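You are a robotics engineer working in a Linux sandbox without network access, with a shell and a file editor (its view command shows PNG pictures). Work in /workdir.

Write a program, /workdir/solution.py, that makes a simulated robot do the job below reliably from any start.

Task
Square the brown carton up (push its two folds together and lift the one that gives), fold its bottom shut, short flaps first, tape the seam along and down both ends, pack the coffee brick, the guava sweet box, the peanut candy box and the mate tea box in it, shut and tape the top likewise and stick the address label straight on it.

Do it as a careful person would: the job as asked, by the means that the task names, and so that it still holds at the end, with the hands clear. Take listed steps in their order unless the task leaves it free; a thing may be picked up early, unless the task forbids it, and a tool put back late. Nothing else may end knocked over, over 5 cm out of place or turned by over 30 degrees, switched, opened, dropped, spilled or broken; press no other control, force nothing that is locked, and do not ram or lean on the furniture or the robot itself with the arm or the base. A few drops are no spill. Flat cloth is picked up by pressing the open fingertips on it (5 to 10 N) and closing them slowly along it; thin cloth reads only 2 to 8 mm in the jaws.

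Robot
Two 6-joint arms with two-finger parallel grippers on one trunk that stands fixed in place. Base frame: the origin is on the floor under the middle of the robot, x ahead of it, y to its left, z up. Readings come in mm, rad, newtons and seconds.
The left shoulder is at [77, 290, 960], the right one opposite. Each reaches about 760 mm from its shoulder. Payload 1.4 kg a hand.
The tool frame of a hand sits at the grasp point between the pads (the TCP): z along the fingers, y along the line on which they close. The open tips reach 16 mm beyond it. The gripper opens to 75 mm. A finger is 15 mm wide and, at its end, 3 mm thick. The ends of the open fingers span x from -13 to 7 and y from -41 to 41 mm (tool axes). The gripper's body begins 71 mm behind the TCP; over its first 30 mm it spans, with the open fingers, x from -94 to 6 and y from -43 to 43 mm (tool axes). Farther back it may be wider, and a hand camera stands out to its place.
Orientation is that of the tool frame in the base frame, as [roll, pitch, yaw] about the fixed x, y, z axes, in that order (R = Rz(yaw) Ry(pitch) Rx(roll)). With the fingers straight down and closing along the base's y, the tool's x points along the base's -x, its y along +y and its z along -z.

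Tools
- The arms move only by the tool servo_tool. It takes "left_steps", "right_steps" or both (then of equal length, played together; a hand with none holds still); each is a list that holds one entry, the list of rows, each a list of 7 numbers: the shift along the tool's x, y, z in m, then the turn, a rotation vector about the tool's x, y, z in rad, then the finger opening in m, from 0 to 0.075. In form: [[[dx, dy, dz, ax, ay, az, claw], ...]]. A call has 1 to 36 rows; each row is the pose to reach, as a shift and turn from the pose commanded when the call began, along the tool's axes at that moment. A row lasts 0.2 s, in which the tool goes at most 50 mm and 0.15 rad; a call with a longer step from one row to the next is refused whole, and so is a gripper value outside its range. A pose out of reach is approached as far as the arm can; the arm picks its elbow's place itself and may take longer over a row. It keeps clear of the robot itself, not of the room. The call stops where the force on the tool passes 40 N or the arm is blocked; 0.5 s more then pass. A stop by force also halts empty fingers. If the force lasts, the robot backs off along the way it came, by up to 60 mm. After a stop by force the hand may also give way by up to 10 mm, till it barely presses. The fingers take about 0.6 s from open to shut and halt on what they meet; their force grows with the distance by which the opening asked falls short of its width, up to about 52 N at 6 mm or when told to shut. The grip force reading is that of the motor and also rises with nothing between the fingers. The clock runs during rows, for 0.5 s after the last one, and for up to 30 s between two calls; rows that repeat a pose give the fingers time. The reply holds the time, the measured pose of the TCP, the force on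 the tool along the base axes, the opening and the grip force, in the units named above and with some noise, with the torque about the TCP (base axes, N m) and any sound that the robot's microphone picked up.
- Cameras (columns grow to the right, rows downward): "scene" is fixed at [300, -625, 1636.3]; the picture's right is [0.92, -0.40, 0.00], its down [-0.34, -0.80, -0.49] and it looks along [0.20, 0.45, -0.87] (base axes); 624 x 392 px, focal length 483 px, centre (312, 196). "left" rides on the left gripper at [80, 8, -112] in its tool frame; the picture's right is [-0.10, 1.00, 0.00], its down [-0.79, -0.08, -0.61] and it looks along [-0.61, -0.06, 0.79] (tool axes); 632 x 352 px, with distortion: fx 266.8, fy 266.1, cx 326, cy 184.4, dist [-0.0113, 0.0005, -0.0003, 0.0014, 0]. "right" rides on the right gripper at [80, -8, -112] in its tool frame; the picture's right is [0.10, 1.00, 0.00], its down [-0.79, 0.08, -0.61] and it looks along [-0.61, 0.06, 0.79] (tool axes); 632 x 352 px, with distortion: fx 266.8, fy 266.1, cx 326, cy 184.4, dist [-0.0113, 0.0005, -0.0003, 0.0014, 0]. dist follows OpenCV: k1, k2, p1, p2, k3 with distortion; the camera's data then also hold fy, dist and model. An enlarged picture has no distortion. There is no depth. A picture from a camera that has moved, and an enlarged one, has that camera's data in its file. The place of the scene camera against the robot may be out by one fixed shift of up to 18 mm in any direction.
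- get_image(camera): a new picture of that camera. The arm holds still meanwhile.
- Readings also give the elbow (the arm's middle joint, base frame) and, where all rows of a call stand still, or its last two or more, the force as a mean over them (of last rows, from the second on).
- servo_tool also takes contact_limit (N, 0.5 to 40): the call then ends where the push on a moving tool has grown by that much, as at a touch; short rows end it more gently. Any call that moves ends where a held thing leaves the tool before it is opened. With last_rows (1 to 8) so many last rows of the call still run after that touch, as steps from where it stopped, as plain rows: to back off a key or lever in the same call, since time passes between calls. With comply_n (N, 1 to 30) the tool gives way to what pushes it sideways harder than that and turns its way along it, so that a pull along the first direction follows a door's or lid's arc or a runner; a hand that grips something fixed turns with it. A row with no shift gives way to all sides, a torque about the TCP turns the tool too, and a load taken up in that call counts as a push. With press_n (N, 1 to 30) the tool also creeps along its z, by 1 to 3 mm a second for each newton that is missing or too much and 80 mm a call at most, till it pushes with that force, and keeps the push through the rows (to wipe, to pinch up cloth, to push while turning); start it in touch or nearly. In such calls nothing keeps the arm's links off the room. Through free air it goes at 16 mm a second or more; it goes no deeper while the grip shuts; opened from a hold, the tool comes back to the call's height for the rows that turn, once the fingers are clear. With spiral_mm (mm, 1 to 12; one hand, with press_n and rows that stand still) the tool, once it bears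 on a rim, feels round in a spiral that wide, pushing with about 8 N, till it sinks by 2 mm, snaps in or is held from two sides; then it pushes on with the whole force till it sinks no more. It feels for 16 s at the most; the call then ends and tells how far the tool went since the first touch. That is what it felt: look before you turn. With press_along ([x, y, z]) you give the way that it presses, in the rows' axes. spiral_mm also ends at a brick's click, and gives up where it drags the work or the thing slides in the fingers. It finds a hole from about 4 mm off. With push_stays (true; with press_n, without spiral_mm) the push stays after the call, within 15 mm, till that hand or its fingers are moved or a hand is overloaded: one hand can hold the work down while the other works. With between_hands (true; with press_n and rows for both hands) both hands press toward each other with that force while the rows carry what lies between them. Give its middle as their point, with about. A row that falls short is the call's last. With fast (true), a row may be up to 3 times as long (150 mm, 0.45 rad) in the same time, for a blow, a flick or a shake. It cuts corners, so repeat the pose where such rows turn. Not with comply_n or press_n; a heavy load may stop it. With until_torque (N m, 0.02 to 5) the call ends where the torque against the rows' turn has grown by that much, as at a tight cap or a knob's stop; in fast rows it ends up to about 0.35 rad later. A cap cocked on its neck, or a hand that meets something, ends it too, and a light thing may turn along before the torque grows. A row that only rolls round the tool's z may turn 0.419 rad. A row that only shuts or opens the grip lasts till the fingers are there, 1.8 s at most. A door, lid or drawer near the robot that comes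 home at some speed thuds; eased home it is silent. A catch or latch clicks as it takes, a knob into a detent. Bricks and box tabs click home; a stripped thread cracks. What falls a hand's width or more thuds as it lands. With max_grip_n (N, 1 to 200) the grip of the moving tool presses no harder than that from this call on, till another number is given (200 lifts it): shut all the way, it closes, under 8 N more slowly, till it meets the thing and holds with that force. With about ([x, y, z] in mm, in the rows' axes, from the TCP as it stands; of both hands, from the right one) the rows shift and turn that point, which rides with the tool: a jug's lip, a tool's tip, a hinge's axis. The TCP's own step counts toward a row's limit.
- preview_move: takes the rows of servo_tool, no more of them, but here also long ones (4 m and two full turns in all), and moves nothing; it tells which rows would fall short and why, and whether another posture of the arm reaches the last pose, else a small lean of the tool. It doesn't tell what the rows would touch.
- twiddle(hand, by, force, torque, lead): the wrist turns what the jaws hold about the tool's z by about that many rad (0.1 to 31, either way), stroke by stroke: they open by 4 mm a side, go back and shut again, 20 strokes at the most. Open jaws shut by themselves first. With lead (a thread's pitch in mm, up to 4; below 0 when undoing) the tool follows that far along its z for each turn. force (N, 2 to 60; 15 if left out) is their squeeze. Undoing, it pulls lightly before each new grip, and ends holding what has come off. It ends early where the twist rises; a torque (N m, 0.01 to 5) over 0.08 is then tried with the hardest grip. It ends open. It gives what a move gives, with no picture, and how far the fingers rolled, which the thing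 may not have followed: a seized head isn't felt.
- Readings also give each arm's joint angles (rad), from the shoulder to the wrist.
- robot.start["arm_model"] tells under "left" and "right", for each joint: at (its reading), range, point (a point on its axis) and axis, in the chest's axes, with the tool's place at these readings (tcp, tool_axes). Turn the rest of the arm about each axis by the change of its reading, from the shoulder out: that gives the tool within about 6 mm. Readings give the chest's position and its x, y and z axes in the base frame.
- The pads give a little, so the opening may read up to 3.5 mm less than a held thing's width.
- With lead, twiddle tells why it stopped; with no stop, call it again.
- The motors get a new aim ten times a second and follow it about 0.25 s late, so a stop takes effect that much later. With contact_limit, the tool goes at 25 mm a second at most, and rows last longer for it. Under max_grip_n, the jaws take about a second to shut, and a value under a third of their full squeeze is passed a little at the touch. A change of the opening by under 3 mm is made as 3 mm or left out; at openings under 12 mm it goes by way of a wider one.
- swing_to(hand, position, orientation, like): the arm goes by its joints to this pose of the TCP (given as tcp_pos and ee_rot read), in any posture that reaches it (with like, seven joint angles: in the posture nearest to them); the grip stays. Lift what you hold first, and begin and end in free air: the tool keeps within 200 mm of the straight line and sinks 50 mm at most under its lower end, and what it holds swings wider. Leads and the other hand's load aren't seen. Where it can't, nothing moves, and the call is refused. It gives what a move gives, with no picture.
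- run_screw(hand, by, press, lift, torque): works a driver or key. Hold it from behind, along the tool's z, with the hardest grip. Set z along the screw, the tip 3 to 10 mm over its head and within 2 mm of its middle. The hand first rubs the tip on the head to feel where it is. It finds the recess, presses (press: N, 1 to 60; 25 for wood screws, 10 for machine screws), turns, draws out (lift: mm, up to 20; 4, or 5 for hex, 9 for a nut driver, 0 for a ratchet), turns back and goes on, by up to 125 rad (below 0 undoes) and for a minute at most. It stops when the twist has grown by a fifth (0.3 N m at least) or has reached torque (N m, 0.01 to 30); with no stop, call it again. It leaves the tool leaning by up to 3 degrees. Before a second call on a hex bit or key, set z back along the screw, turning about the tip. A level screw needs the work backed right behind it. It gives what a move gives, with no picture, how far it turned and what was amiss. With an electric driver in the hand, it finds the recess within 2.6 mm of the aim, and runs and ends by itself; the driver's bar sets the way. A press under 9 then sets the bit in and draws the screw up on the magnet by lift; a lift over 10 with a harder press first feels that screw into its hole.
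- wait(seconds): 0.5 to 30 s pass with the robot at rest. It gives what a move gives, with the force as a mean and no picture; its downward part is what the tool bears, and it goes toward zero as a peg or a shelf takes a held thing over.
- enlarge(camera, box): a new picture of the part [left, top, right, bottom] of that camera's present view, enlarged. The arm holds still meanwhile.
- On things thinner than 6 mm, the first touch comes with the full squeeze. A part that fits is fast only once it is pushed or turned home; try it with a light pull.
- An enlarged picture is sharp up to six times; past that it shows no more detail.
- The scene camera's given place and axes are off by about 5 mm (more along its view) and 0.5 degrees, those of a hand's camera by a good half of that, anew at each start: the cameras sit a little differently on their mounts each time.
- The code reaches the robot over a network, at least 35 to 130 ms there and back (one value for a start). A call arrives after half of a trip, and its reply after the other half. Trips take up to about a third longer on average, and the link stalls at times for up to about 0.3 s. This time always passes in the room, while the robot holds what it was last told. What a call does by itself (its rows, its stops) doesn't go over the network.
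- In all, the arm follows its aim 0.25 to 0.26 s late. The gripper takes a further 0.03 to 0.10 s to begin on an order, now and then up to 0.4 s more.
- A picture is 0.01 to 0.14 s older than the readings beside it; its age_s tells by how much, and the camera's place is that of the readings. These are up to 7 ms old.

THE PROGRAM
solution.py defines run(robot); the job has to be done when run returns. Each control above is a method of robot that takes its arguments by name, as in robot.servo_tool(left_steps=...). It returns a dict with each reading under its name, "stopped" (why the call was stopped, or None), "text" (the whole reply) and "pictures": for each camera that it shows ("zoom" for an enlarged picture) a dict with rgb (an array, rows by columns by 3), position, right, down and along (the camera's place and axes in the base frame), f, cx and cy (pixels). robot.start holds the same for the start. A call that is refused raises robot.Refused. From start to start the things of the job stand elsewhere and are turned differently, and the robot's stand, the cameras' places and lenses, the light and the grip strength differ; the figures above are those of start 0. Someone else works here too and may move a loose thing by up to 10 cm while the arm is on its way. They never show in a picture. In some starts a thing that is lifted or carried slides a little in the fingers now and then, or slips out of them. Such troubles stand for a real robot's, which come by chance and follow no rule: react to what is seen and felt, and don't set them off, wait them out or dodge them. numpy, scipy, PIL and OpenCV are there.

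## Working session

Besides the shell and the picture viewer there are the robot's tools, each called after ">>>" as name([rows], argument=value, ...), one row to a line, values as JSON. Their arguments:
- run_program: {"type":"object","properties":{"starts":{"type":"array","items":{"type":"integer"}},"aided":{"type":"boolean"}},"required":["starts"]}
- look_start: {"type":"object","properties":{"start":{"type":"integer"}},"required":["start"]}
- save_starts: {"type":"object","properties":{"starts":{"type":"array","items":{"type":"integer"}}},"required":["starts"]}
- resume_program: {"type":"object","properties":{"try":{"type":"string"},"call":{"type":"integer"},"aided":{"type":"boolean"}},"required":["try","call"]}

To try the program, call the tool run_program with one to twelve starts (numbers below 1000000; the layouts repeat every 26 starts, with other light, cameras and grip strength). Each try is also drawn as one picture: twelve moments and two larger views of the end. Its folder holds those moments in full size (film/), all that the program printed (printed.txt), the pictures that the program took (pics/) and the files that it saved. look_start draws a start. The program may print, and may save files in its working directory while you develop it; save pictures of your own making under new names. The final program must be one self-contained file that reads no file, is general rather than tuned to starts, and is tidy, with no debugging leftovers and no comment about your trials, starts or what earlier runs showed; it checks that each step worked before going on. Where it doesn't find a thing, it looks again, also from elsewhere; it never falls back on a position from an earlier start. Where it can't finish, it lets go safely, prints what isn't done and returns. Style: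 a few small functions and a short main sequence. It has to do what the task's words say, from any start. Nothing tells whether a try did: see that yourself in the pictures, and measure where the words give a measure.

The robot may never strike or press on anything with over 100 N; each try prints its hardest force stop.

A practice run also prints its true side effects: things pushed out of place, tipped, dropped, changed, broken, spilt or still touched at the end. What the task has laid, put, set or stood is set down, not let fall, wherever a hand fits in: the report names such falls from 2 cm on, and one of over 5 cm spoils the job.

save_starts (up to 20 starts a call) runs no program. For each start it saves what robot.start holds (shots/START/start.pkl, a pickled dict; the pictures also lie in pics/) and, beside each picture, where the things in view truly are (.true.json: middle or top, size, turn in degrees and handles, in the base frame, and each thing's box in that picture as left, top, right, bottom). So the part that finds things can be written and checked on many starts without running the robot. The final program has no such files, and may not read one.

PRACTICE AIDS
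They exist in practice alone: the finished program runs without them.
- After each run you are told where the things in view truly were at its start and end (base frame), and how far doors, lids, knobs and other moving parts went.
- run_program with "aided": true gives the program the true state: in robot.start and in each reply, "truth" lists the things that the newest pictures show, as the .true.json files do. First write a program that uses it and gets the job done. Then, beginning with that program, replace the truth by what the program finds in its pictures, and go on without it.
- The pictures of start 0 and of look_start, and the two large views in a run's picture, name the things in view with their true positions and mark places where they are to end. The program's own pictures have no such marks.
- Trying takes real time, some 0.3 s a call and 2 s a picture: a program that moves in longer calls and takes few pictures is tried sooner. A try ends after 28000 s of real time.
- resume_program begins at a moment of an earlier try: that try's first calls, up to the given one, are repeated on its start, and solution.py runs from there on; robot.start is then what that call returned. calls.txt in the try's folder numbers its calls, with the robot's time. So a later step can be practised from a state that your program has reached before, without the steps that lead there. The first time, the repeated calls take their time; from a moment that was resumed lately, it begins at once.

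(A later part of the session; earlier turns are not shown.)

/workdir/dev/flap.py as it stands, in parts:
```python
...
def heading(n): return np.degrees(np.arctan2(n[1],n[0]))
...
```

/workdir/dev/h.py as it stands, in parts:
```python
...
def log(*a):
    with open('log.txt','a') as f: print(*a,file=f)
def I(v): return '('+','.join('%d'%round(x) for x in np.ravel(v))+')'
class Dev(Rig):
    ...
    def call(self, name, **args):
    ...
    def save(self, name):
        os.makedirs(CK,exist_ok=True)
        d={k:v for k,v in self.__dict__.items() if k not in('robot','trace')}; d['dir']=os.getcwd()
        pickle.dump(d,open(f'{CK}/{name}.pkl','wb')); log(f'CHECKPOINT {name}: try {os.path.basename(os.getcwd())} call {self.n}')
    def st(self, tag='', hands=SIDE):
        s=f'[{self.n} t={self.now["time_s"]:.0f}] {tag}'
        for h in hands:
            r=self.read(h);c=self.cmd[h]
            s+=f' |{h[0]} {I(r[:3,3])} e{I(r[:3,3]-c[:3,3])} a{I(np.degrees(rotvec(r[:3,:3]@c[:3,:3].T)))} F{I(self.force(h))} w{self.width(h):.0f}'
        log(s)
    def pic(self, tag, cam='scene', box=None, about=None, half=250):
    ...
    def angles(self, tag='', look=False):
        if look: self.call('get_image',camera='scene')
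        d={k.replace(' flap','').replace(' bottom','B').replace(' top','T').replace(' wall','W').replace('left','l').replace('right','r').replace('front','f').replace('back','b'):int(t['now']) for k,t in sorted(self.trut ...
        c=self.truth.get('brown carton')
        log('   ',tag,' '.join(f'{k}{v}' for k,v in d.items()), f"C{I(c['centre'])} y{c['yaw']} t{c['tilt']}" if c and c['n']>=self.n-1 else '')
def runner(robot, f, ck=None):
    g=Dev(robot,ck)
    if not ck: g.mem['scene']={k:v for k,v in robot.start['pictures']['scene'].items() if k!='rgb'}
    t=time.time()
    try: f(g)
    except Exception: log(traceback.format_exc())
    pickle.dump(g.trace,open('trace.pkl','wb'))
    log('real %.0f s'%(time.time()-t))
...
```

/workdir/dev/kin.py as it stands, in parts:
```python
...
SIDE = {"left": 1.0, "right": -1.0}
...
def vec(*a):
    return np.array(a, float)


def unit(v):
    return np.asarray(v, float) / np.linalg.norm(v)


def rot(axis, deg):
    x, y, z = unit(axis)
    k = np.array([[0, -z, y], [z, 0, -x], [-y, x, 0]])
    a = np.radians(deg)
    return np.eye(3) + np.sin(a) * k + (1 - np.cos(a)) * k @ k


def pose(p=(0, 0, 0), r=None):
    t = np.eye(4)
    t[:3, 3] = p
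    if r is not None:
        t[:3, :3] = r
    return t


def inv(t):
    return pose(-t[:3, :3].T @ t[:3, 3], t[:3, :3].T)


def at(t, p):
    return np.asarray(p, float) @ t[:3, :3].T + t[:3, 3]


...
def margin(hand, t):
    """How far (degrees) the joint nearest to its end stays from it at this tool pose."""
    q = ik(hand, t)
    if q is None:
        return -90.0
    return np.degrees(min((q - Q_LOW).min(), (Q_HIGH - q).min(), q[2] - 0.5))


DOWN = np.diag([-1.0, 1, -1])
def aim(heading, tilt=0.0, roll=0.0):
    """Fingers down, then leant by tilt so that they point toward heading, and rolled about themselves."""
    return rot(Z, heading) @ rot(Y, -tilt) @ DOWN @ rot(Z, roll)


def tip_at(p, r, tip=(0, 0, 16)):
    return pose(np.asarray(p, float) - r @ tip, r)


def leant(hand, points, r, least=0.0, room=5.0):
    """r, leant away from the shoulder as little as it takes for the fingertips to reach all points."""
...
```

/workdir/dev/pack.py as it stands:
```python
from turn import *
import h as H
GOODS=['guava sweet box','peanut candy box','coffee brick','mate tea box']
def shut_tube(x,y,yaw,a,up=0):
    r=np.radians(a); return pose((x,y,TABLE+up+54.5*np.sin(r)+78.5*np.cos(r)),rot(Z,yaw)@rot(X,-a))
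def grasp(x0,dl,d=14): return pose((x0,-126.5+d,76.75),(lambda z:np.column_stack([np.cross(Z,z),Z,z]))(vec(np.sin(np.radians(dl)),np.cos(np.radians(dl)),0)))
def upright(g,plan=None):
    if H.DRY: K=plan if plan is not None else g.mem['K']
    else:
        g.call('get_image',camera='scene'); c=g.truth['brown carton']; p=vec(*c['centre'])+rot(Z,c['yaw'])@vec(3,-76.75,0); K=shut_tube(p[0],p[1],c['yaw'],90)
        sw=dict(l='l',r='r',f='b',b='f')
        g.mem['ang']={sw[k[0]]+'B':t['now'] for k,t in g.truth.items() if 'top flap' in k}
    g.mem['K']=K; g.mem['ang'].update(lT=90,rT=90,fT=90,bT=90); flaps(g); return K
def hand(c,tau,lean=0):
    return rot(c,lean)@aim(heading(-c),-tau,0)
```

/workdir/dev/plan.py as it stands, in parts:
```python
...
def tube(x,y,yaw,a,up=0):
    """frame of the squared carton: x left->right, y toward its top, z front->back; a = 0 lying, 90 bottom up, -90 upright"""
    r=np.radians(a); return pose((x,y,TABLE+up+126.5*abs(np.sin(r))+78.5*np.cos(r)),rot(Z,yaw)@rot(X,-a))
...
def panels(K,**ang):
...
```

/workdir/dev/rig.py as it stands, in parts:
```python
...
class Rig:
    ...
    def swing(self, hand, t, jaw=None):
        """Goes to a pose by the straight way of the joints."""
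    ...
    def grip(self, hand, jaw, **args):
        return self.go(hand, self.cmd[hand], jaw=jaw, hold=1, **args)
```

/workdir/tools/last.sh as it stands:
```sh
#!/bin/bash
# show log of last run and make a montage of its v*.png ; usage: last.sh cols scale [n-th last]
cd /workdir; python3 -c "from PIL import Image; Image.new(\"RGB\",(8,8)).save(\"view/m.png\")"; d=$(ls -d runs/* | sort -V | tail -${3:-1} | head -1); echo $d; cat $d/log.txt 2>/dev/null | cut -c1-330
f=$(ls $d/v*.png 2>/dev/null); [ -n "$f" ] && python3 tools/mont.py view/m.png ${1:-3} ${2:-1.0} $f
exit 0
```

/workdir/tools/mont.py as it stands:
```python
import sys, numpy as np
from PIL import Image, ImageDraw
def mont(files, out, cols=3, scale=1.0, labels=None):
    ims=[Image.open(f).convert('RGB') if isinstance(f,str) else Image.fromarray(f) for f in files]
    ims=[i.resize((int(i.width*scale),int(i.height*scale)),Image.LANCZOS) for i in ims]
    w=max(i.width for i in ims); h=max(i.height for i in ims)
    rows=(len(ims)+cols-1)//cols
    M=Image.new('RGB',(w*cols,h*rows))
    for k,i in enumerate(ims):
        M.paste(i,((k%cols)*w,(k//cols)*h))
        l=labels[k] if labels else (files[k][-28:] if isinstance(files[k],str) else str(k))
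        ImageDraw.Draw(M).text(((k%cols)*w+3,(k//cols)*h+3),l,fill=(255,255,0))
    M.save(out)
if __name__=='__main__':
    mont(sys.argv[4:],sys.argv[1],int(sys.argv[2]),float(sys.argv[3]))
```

```bash
cd /workdir && cat > tools/items.py <<'E'
import json,glob
def things(n):
    T={}
    for c in ('scene','left','right'):
        for t in json.load(open(f'/workdir/shots/{n}/pics/000_{c}.true.json'))['things']: T[t['name']]=t
    return T
E
cat > tools/s_pack.py <<'E'
import sys; sys.path[:0]=['/workdir/dev','/workdir/tools']
from pack import *
from items import things
print('radius by roll (rows tau 0,20), left arm, plane heading -45')
for z in (775,900,965):
  for tau,lean in ((0,0),(20,0),(20,10),(20,20),(0,15)):
    s=f'z{z} tau{tau} lean{lean}:'
    for roll in (-110,-90,-60,0,60,90,110):
        c=rot(Z,135+roll)@X; R=rot(rot(Z,45)@X,-lean)@hand(c,tau); r=[r for r in range(300,720,5) if margin('left',tip_at(vec(60,300,z)+rot(Z,-45)@X*r,R))>2]
        s+=f' {max(r) if r else 0:4d}'
    print(s)
for n in range(26):
    T=things(n); s=f'{n:2d}'
    for k in GOODS:
        if k in T: t=T[k]; s+=f" {k[0]}{I(t['centre'][:2])}y{t['yaw']:.0f} R{np.hypot(t['centre'][0]-60,t['centre'][1]+300):.0f}"
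    print(s)
E
python3 tools/s_pack.py
```

```text
radius by roll (rows tau 0,20), left arm, plane heading -45
z775 tau0 lean0:  535  520  500  480  500  520  535
z775 tau20 lean0:  555  510  450  385  450  510  555
z775 tau20 lean10:  595  550  490  435  490  550  595
z775 tau20 lean20:  635  590  530  480  530  590  635
z775 tau0 lean15:  605  590  565  545  565  590  605
z900 tau0 lean0:  495  480  455  435  455  480  495
z900 tau20 lean0:  530  470  380    0  380  470  530
z900 tau20 lean10:  570  525  450  370  450  525  570
z900 tau20 lean20:  615  565  500  435  500  565  615
z900 tau0 lean15:  575  555  535  510  535  555  575
z965 tau0 lean0:  425  410  390  370  390  410  425
z965 tau20 lean0:  485  405    0    0    0  405  485
z965 tau20 lean10:  545  490  380    0  380  490  545
z965 tau20 lean20:  590  540  460  370  460  540  590
z965 tau0 lean15:  545  525  500  480  500  525  545
 0 g(476,160)y88 R620 p(392,59)y90 R489 c(478,60)y93 R552 m(390,159)y94 R565
 1 g(372,110)y-93 R515 p(458,210)y-91 R647 c(372,210)y-88 R598 m(458,110)y-87 R571
 2 g(363,63)y-99 R473 p(460,153)y-97 R604 c(374,162)y-94 R559 m(449,53)y-93 R525
 3 g(417,90)y-84 R529 p(485,203)y-82 R659 c(400,189)y-79 R596 m(502,105)y-78 R599
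 4 g(390,88)y-93 R509 p(476,188)y-91 R641 c(390,188)y-88 R589 m(476,88)y-87 R569
 5 g(322,-40)y-93 R369 p(408,60)y-91 R501 c(322,60)y-88 R445 m(408,-40)y-87 R434
 6 g(391,113)y94 R529 p(319,3)y96 R399 c(404,14)y99 R466 m(306,102)y100 R471
 7 g(317,100)y180 R475 p(422,20)y-178 R483 c(417,106)y-175 R541 m(322,14)y-174 R409
 8 g(317,38)y169 R425 p(405,-60)y171 R420 c(416,25)y174 R482 m(305,-47)y175 R352
 9 g(466,85)y84 R560 p(375,-11)y86 R427 c(460,-15)y89 R491 m(380,89)y90 R504
10 g(316,60)y-106 R442 p(422,139)y-104 R569 c(339,158)y-101 R536 m(400,41)y-100 R482
11 g(416,77)y78 R519 p(314,-8)y80 R387 c(399,-22)y83 R438 m(331,91)y84 R476
12 g(414,8)y-93 R469 p(500,108)y-91 R600 c(414,108)y-88 R540 m(500,8)y-87 R537
13 g(349,64)y-100 R465 p(446,154)y-98 R596 c(361,164)y-95 R553 m(434,54)y-94 R515
14 g(422,-40)y-93 R446 p(508,60)y-91 R575 c(422,60)y-88 R511 m(508,-40)y-87 R518
15 g(357,65)y-100 R471 p(454,153)y-98 R600 c(369,164)y-95 R557 m(442,54)y-94 R521
16 g(383,8)y-93 R446 p(469,109)y-91 R578 c(383,108)y-88 R520 m(469,9)y-87 R513
17 g(378,110)y-90 R519 p(458,214)y-88 R650 c(372,210)y-85 R598 m(464,115)y-84 R579
18 g(476,0)y4 R513 p(366,74)y6 R483 c(377,-12)y9 R428 m(466,86)y10 R560
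19 g(451,149)y86 R595 p(363,51)y88 R464 c(449,49)y91 R523 m(365,151)y92 R544
20 g(454,30)y7 R514 p(341,98)y9 R487 c(355,13)y12 R430 m(439,115)y13 R562
21 g(368,59)y-95 R473 p(458,155)y-93 R605 c(372,159)y-90 R555 m(454,55)y-89 R530
22 g(511,-34)y7 R524 p(397,34)y9 R474 c(412,-51)y12 R431 m(496,51)y13 R560
23 g(411,-32)y-90 R442 p(491,73)y-88 R570 c(405,68)y-85 R504 m(497,-27)y-84 R515
24 g(437,63)y-92 R523 p(521,164)y-90 R654 c(435,163)y-87 R596 m(523,64)y-86 R589
25 g(373,8)y-88 R439 p(450,115)y-86 R569 c(364,108)y-83 R509 m(458,15)y-82 R508
```

```bash
cd /workdir
cat > tools/s_up.py <<'E'
import sys; sys.path[:0]=['/workdir/dev','/workdir/tools']
from pack import *
for x0,dl in ((-5,52),(-30,52),(-50,52),(-50,65),(-80,65)):
    G=grasp(x0,dl)
    for name,f in (('feet',tube),('shut',shut_tube)):
        print(x0,dl,name,[round(margin('left',f(x,y,yaw,90,12)@G)) for x,y in ((430,-210),(410,-200)) for yaw in (-45,-65,-80,-90)], 'start',[round(margin('left',tube(x,y,yaw,0)@pose(G[:3,3],rot(X,-12)@G[:3,:3]))) for x,y,yaw in ((471,-222,-82),(487,-77,-91),(410,-250,-90),(535,-241,-89))])
E
python3 tools/s_up.py
```

```text
-5 52 feet [25, -90, -90, -90, 36, 16, -90, -90] start [35, 8, 31, 37]
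-5 52 shut [40, 21, -90, -90, 49, 34, 9, -90] start [35, 8, 31, 37]
-30 52 feet [38, 17, -90, -90, 46, 30, -4, -90] start [31, 5, 27, 33]
-30 52 shut [51, 35, 5, -90, 58, 45, 24, -90] start [31, 5, 27, 33]
-50 52 feet [46, 29, -90, -90, 53, 39, 14, -90] start [27, 2, 24, 30]
-50 52 shut [58, 43, 19, -90, 65, 52, 32, 7] start [27, 2, 24, 30]
-50 65 feet [66, 52, 31, 1, 72, 60, 42, 21] start [19, -2, 16, 25]
-50 65 shut [69, 61, 43, 22, 66, 67, 51, 35] start [19, -2, 16, 25]
-80 65 feet [72, 62, 41, 16, 66, 65, 49, 30] start [14, -5, 11, 21]
-80 65 shut [63, 65, 48, 31, 58, 65, 49, 39] start [14, -5, 11, 21]
```

```bash
cd /workdir && cat >> dev/pack.py <<'E'
def out_of(h,p): return unit((vec(*p)-vec(60,300*SIDE[h],0))*[1,1,0])
def grasps(h,p,a):
    """turns for gripping a box with long axis a: (cost, R)"""
    o=out_of(h,p); L=[]
    for c in (a,-a):
        for tau in ((12,5,0,-8) if h=='right' else (0,-10,-20)):
            for lean in (0,6,12):
                R=hand(c,tau,lean*np.sign(np.cross(c,-Z)@o))
                if min(margin(h,tip_at(p+Z*d,R)) for d in (0,50))>6: L.append((lean+abs(tau-(12 if h=='right' else 0))*.5,R))
    return min(L,key=lambda x:x[0])[1] if L else None
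def above(h,T,d):
    p=at(T,(0,0,16))+Z*d; return tip_at(p,leant(h,p,T[:3,:3],room=6))
def item(g,name):
    t=g.truth[name]; return vec(*t['centre'])+Z*(t['size'][2]/2-16),rot(Z,t['yaw'])@X,t['size']
def lift(g,h,name):
    p,a,size=item(g,name); R=grasps(h,p,a)
    if R is None: return None
    T=tip_at(p,R); g.mem['skip']=[name,'pantry tray']; log('>>',h,name,'tilt',I(np.degrees(R[:2,2])))
    g.swing(h,above(h,T,150),jaw=68); g.go(h,[above(h,T,90),pose(Z*40)@T]); g.go(h,T,speed=60); g.grip(h,0,max_grip_n=12); g.st(name,[h]); g.go(h,pose(Z*50)@T,speed=100); return T
E
cat > solution.py <<'E'
import sys; sys.path.insert(0,'/workdir/dev')
from pack import *
def main(g):
    g.mem['panels']={}; c=g.truth['brown carton']; x0,y0=c['centre'][:2]
    K=shut_tube(x0,y0,c['yaw'],0); G=grasp(-40,60); G0=pose(G[:3,3],rot(X,-12)@G[:3,:3])
    g.mem['panels']=panels(K,lT=90,rT=90,fT=90,bT=90); g.swing('right',tip_at((330,-480,980),DOWN))
    g.go('left',pose(Z*60+Y*30)@g.cmd['left'])
    g.swing('left',K@pose((-70,-55,50))@G0); g.go('left',K@pose((0,-40,5))@G0,jaw=30); g.go('left',K@pose((0,0,2))@G0,speed=60)
    g.grip('left',0); g.st('shut',['left']); g.angles(look=True); g.mem['panels']=None
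    for a in (0,20,40,60,75,90):
        s=a/90; g.go('left',shut_tube(x0+s*(420-x0),y0+s*(-205-y0),c['yaw']+s*(-80-c['yaw']),a,22 if a<90 else 12)@G,speed=100,spin=30); g.st(a,['left']); g.angles(look=True)
    K=shut_tube(420,-205,-80,90); g.go('left',pose(-Z*2)@K@G,speed=40); g.grip('left',25); g.go('left',above('left',g.cmd['left'],50),speed=60); g.angles('free',look=True)
    g.swing('left',tip_at((280,330,960),aim(0,10))); g.save('up1')
    g.mem['ang']={}; K=upright(g,K); u=K[:3,0]; v=np.cross(Z,u); log(I(K[:3,3]),heading(u)); spot=None
    for name,(sx,sy) in zip(['guava sweet box','mate tea box','coffee brick','peanut candy box'],((1,1),(1,-1),(-1,1),(-1,-1))):
        p,a,size=item(g,name); spot=spot or (p,a); hgt=size[2]
        if grasps('right',p,a) is None:
            T=lift(g,'left',name); q=vec(*spot[0][:2],p[2]); T2=tip_at(q,rot(Z,(heading(spot[1])-heading(a)+90)%180-90)@T[:3,:3]); g.go('left',pose(Z*50)@T2); g.go('left',pose(Z*2)@T2,speed=50); g.grip('left',66); g.go('left',pose(Z*60)@T2)
            g.swing('left',tip_at((280,330,960),aim(0,10))); g.call('get_image',camera='scene')
            if H.DRY: g.truth[name]['centre'][:2]=q[:2]
        T=lift(g,'right',name)
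        R=rot(u,sy*6)@hand(u*sx,18,0)
        P=tip_at(vec(*K[:2,3],747+2+hgt-16)+u*sx*46+v*sy*34,R); A=above('right',pose(-u*sx*25-v*sy*20)@P,200); B=pose(Z*80-u*sx*10-v*sy*8)@P
        g.go('right',above('right',pose(-out_of('right',p)*70)@T,205)); g.swing('right',A); g.go('right',B,speed=100); g.angles(look=True); g.go('right',P,speed=50); g.st('placed',['right']); g.pic('r','right')
        def rel(): t=g.truth[name]; log(I(at(inv(pose(K[:3,3],rot(Z,heading(u)))),t['centre'])),t['yaw'],t.get('tilt'),t['n']==g.n)
        rel(); g.grip('right',size[1]+9); g.go('right',[B,A],speed=100); K=upright(g); g.angles(); g.call('get_image',camera='right'); rel()
    g.swing('right',tip_at((330,-480,980),DOWN)); g.pic('s',about=K[:3,3],half=170); g.save('packed')
def run(robot): runner(robot,main,'q1')
E
python3 tools/dry.py 17 q1
```

```text
!! near 330 left lB -0 bB -2
!! near 333 left bB -1
>> right guava sweet box tilt (6,8)
!! near 361 right rB 3 bB 6 bW 4
!! near 363 right rB 3 bB 1 bW -1
!! near 364 right bB -0 bW 3
>> left mate tea box tilt (0,0)
!! near 372 left guava sweet box -8
>> right mate tea box tilt (5,9)
!! near 380 right guava sweet box -11
!! near 381 right guava sweet box 5
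!! near 386 right rB 3 fB 5 fW 4
!! near 388 right rB 3 fB -2 fW 0
!! near 389 right fB -0 fW 4
>> left coffee brick tilt (0,0)
!! near 397 left guava sweet box -8 mate tea box -14
>> right coffee brick tilt (5,8)
!! near 405 right guava sweet box -11 mate tea box -17
!! near 406 right guava sweet box 5 mate tea box -1
!! near 411 right lB 3 bB 5 bW 4
!! near 413 right lB 3 bB -1 bW 1
!! near 414 right bB 1 bW 5
>> left peanut candy box tilt (0,0)
!! near 422 left coffee brick -16 guava sweet box -10 mate tea box -16
>> right peanut candy box tilt (6,8)
!! near 430 right coffee brick -19 guava sweet box -13 mate tea box -19
!! near 431 right coffee brick -3 guava sweet box 3 mate tea box -3
!! near 436 right lB 3 fB 5 fW 4
!! near 438 right lB 3 fB 0 fW 2
!! near 439 right fB 2 fW 5
dry ok, sim time 170
```

```bash
cd /workdir && sed -i "s/g.swing('left',K@pose((-70,-55,50))@G0);/g.swing('left',K@pose((-110,-70,60))@G0); g.go('left',K@pose((-20,-55,25))@G0,jaw=30);/" solution.py && python3 tools/dry.py 17 q1 | head -4
```

```text
!! near 330 left lB 5 bB -1
!! near 334 left bB -1
>> right guava sweet box tilt (6,8)
!! near 362 right rB 3 bB 6 bW 4
```

```bash
cd /workdir && sed -i "s/pose(Z\*60+Y\*30)@g.cmd/pose(Z*80+Y*70-X*60)@g.cmd/" solution.py && python3 tools/dry.py 17 q1 | head -4
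```

```text
!! near 334 left bB -1
>> right guava sweet box tilt (6,8)
!! near 362 right rB 3 bB 6 bW 4
!! near 364 right rB 3 bB 1 bW -1
```

>>> resume_program(try="071_start17", call=327, aided=true)

```text
start 17: the program ran to its end; ended at 565 s after 121 calls; force stops 0; side effects: none; picture: runs/072_start17/film.png
truly, at the start (base frame, mm): brown carton middle [487.0, -77.0, 742.0], turned -91.0 degrees; coffee brick middle [372.0, 210.0, 764.0], turned -85.0 degrees; brown carton inside top [442.0, -76.0, 818.0], turned -91.0 degrees; guava sweet box middle [378.0, 110.0, 761.0], turned -90.0 degrees; peanut candy box middle [458.0, 214.0, 763.0], turned -88.0 degrees; mate tea box middle [464.0, 115.0, 764.0], turned -84.0 degrees; address label middle [576.0, 105.0, 815.0], turned -91.0 degrees; pantry tray middle [418.0, 162.0, 746.0], turned -87.0 degrees; brown carton left bottom flap middle [403.0, -50.0, 748.0], turned to 0.0 degrees (shut 90.0, open 0.0); brown carton front bottom flap middle [398.0, -75.0, 742.0], turned to 0.0 degrees (shut 90.0, open 0.0); label feeder middle [609.0, 105.0, 777.0], turned -91.0 degrees; brown carton left wall middle [487.0, -52.0, 748.0], turned to 2.0 degrees (shut 90.0, open 0.0); brown carton back bottom flap middle [395.0, -225.0, 751.0], turned to 0.0 degrees (shut 90.0, open 0.0); brown carton right bottom flap middle [398.0, -250.0, 744.0], turned to -0.0 degrees (shut 90.0, open 0.0); brown carton left top flap middle [572.0, -54.0, 748.0], turned to 0.0 degrees (shut 90.0, open 0.0); brown carton back wall middle [484.0, -227.0, 751.0], turned to 178.0 degrees (shut 90.0, open 0.0)
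truly, at the end (base frame, mm): brown carton middle [498.0, -195.0, 792.0], turned -83.0 degrees; coffee brick middle [454.0, -157.0, 768.0], turned 102.0 degrees; guava sweet box middle [468.0, -237.0, 765.0], turned -80.0 degrees; mate tea box middle [399.0, -268.0, 774.0], turned -85.0 degrees; address label middle [576.0, 105.0, 815.0], turned -91.0 degrees; brown carton right top flap middle [437.0, -309.0, 879.0], turned to -0.1 degrees (shut 90.0, open 0.0); red tape gun middle [463.0, -552.0, 769.0], turned 30.0 degrees; brown carton back top flap middle [348.0, -221.0, 884.0], turned to 0.2 degrees (shut 90.0, open 0.0); brown carton right wall middle [435.0, -309.0, 794.0], turned to 87.4 degrees (shut 90.0, open 0.0); pantry tray middle [416.0, 163.0, 746.0], turned -87.0 degrees; brown carton back wall middle [347.0, -221.0, 795.0], turned to 92.6 degrees (shut 90.0, open 0.0); brown carton front top flap middle [500.0, -194.0, 881.0], turned to -0.4 degrees (shut 90.0, open 0.0); brown carton back bottom flap middle [383.0, -216.0, 744.0], turned to 90.1 degrees (shut 90.0, open 0.0); brown carton front bottom flap middle [459.0, -200.0, 742.0], turned to 88.9 degrees (shut 90.0, open 0.0); brown carton left top flap middle [410.0, -107.0, 879.0], turned to 0.0 degrees (shut 90.0, open 0.0); brown carton left bottom flap middle [415.0, -144.0, 747.0], turned to 89.8 degrees (shut 90.0, open 0.0)
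truly, parts that move: brown carton left bottom flap turns from 90 (shut) to 0 (open) degrees: 0 at the start, 0 to 90 on the way, 89.8 at the end; brown carton front bottom flap turns from 90 (shut) to 0 (open) degrees: 0 at the start, 0 to 88.9 on the way, 88.9 at the end; brown carton left wall turns from 90 (shut) to 0 (open) degrees: 2 at the start, 2 to 87.5 on the way, 87.4 at the end; brown carton back bottom flap turns from 90 (shut) to 0 (open) degrees: 0 at the start, 0 to 90.3 on the way, 90.1 at the end; brown carton right bottom flap turns from 90 (shut) to 0 (open) degrees: -0 at the start, -0 to 90 on the way, 89.8 at the end; brown carton left top flap turns from 90 (shut) to 0 (open) degrees: 0 at the start, 0 to 0 on the way, 0 at the end; brown carton back wall turns from 90 (shut) to 0 (open) degrees: 178 at the start, 92.6 to 178 on the way, 92.6 at the end; brown carton front top flap turns from 90 (shut) to 0 (open) degrees: 0.8 at the start, -11.2 to 10.4 on the way, -0.4 at the end
```

```bash
cd /workdir && tools/last.sh 3 0.75 | grep -v '!! near'
```

```text
runs/072_start17
[334 t=385] shut |l (357,-196,916) e(3,0,18) a(-1,-4,1) F(-1,1,3) w3
     bB90 bT1 bW92 fB88 fT-11 lB89 lT0 lW87 rT0 rW87 C(473,-218,900) y-81.0 t177
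[336 t=386] 0 |l (354,-195,912) e(0,0,-6) a(1,1,0) F(-1,1,0) w3
     bB90 bT1 bW92 fB88 fT-2 lB89 lT0 lW87 rT0 rW87 C(472,-218,898) y-82.0 t178
[338 t=388] 20 |l (375,-187,965) e(0,1,0) a(0,-1,1) F(0,0,-2) w3
     bB90 bT1 bW92 fB88 fT0 lB89 lT0 lW87 rT0 rW87 C(480,-210,907) y-80.0 t155
[340 t=389] 40 |l (408,-178,986) e(2,1,-2) a(0,-1,1) F(0,-1,-1) w3
     bB90 bT1 bW92 fB88 fT0 lB89 lT0 lW87 rT0 rW87 C(490,-202,897) y-79.0 t136
[342 t=391] 60 |l (444,-166,986) e(3,2,2) a(0,-2,1) F(-3,2,-2) w3
     bB90 bT1 bW92 fB88 fT0 lB89 lT0 lW87 rT0 rW87 C(498,-196,880) y-78.0 t118
[344 t=392] 75 |l (471,-158,964) e(5,2,1) a(1,-2,1) F(-2,2,-1) w3
     bB90 bT1 bW92 fB88 fT-1 lB89 lT0 lW87 rT0 rW87 C(499,-192,849) y-77.0 t104
[346 t=394] 90 |l (493,-150,918) e(4,3,0) a(1,-2,1) F(-3,2,-1) w3
     bB90 bT1 bW92 fB88 fT-1 lB89 lT0 lW87 rT0 rW87 C(495,-189,802) y-76.0 t90
    free bB90 bT1 bW92 fB88 fT-1 lB89 lT0 lW87 rT0 rW87 C(492,-193,792) y-77.0 t89
CHECKPOINT up1: try 072_start17 call 352
(418,-213,794) -77.0
>> right guava sweet box tilt (6,8)
[357 t=412] guava sweet box |r (380,108,780) e(4,1,2) a(0,-1,0) F(-1,-2,1) w52
     bB90 bT1 bW92 fB88 fT-1 lB89 lT0 lW87 rB89 rT0 rW87 C(492,-193,792) y-77.0 t89
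  # 363 the right forearm leant on something, up to 14 N
[363 t=423] placed |r (463,-241,792) e(4,5,10) a(1,-1,0) F(-9,-1,14) w50
(32,36,-18) -85.0 13 True
  # 365 the right forearm leant on something, up to 15 N
  # 366 the right forearm leant on something, up to 6 N
     bB90 bT1 bW92 fT0 lT0 lW87 rB89 rT0 rW87 C(502,-192,792) y-83.0 t89
(37,29,-30) -90.0 1 True
>> left mate tea box tilt (0,0)
[372 t=436] mate tea box |l (463,115,786) e(-1,0,2) a(0,0,0) F(-1,1,1) w50
>> right mate tea box tilt (6,8)
[383 t=454] mate tea box |r (377,108,786) e(4,0,2) a(0,-1,0) F(0,0,2) w40
     bB90 bT0 bW92 fB88 fT0 lT0 rB89 rT0 rW87 C(502,-192,792) y-83.0 t89
[389 t=464] placed |r (402,-256,794) e(-2,-4,6) a(-2,0,-1) F(1,0,8) w39
(37,-41,-14) -84.0 93 True
     bB90 bT0 bW92 fB88 fT0 lT0 lW87 rB89 rT0 rW87 C(494,-192,792) y-84.0 t89
(41,-33,-20) -85.0 91 True
>> left coffee brick tilt (0,0)
[398 t=478] coffee brick |l (371,210,785) e(-1,0,1) a(0,0,0) F(-1,1,1) w50
>> right coffee brick tilt (6,8)
[409 t=496] coffee brick |r (383,109,786) e(3,1,2) a(0,0,0) F(-1,-1,2) w50
     bB90 bT0 bW92 fB88 fT0 lB89 lT0 lW87 rT0 C(494,-192,792) y-84.0 t89
  # 415 the right forearm leant on something, up to 11 N
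[415 t=509] placed |r (444,-155,796) e(3,1,8) a(1,-1,0) F(-5,0,7) w48
(-36,42,-14) 98.0 17 True
  # 417 the right forearm leant on something, up to 11 N
  # 418 the right forearm leant on something, up to 9 N
     bB90 bT0 bW92 fB88 fT0 lB89 lT0 lW87 rT0 rW87 C(501,-192,792) y-82.0 t89
(-41,36,-26) 96.0 1 True
>> left peanut candy box tilt (0,0)
[424 t=523] peanut candy box |l (456,213,783) e(-2,-1,1) a(0,0,0) F(-1,0,1) w46
>> right peanut candy box tilt (6,8)
[435 t=544] peanut candy box |r (382,109,783) e(3,1,1) a(0,0,0) F(-1,-2,0) w38
     bB90 bT0 bW92 fB88 fT0 lB89 lT0 lW87 rT0 C(501,-192,792) y-82.0 t89
[441 t=557] placed |r (383,-170,790) e(-1,3,4) a(1,0,1) F(0,0,3) w38
(-28,-31,-18) 96.0 83 True
     bB90 bT0 bW92 fB88 fT0 lB89 lT0 lW87 rT0 rW87 C(498,-195,792) y-83.0 t89
(-31,-30,-22) 96.0 89 True
CHECKPOINT packed: try 072_start17 call 448
real 259 s
```

View /workdir/view/m.png

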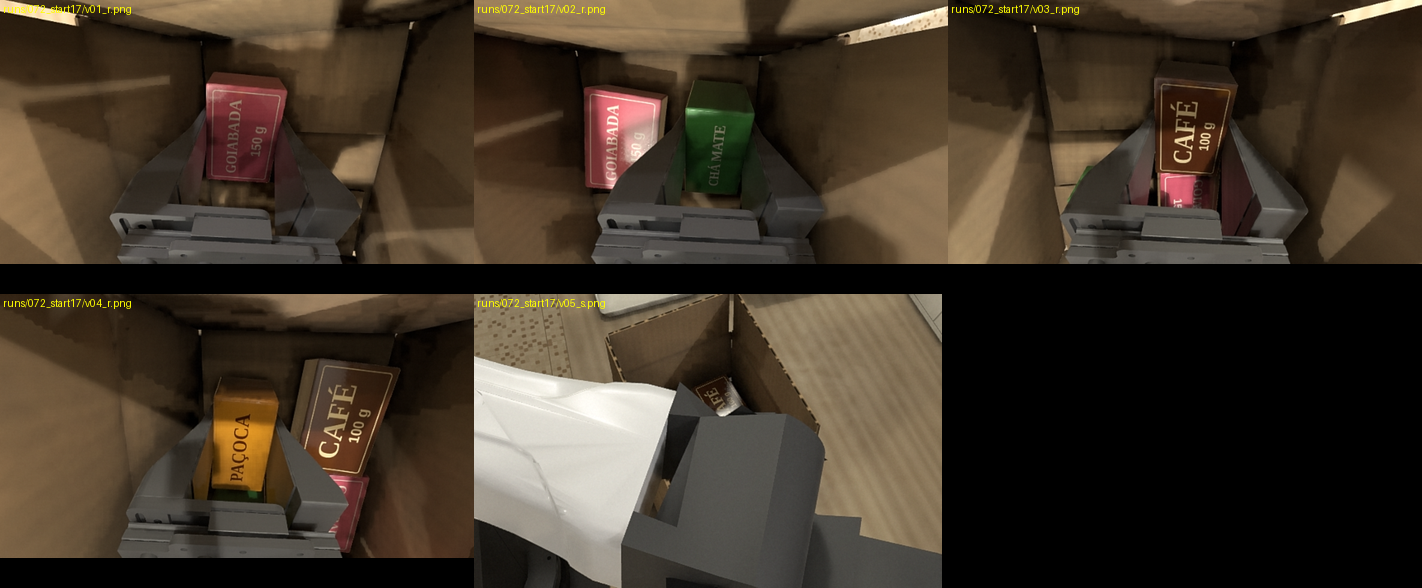

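```bash
cd /workdir && ls dev tools && wc -l dev/*.py solution.py
```

```text
dev:
__pycache__
exp_square.py
flap.py
h.py
kin.py
pack.py
plan.py
rig.py
tape.py
turn.py

tools:
__pycache__
camerr.py
dry.py
fitk.py
grid.py
items.py
last.sh
lay.py
mont.py
rect.py
s_flip.py
s_flip2.py
s_flip3.py
s_flip4.py
s_flip5.py
s_pack.py
s_pinch.py
s_tape.py
s_tape2.py
s_tape3.py
s_turn.py
s_up.py
   27 dev/exp_square.py
   32 dev/flap.py
  112 dev/h.py
  163 dev/kin.py
   34 dev/pack.py
   92 dev/plan.py
   95 dev/rig.py
   57 dev/tape.py
   38 dev/turn.py
   28 solution.py
  678 total
```

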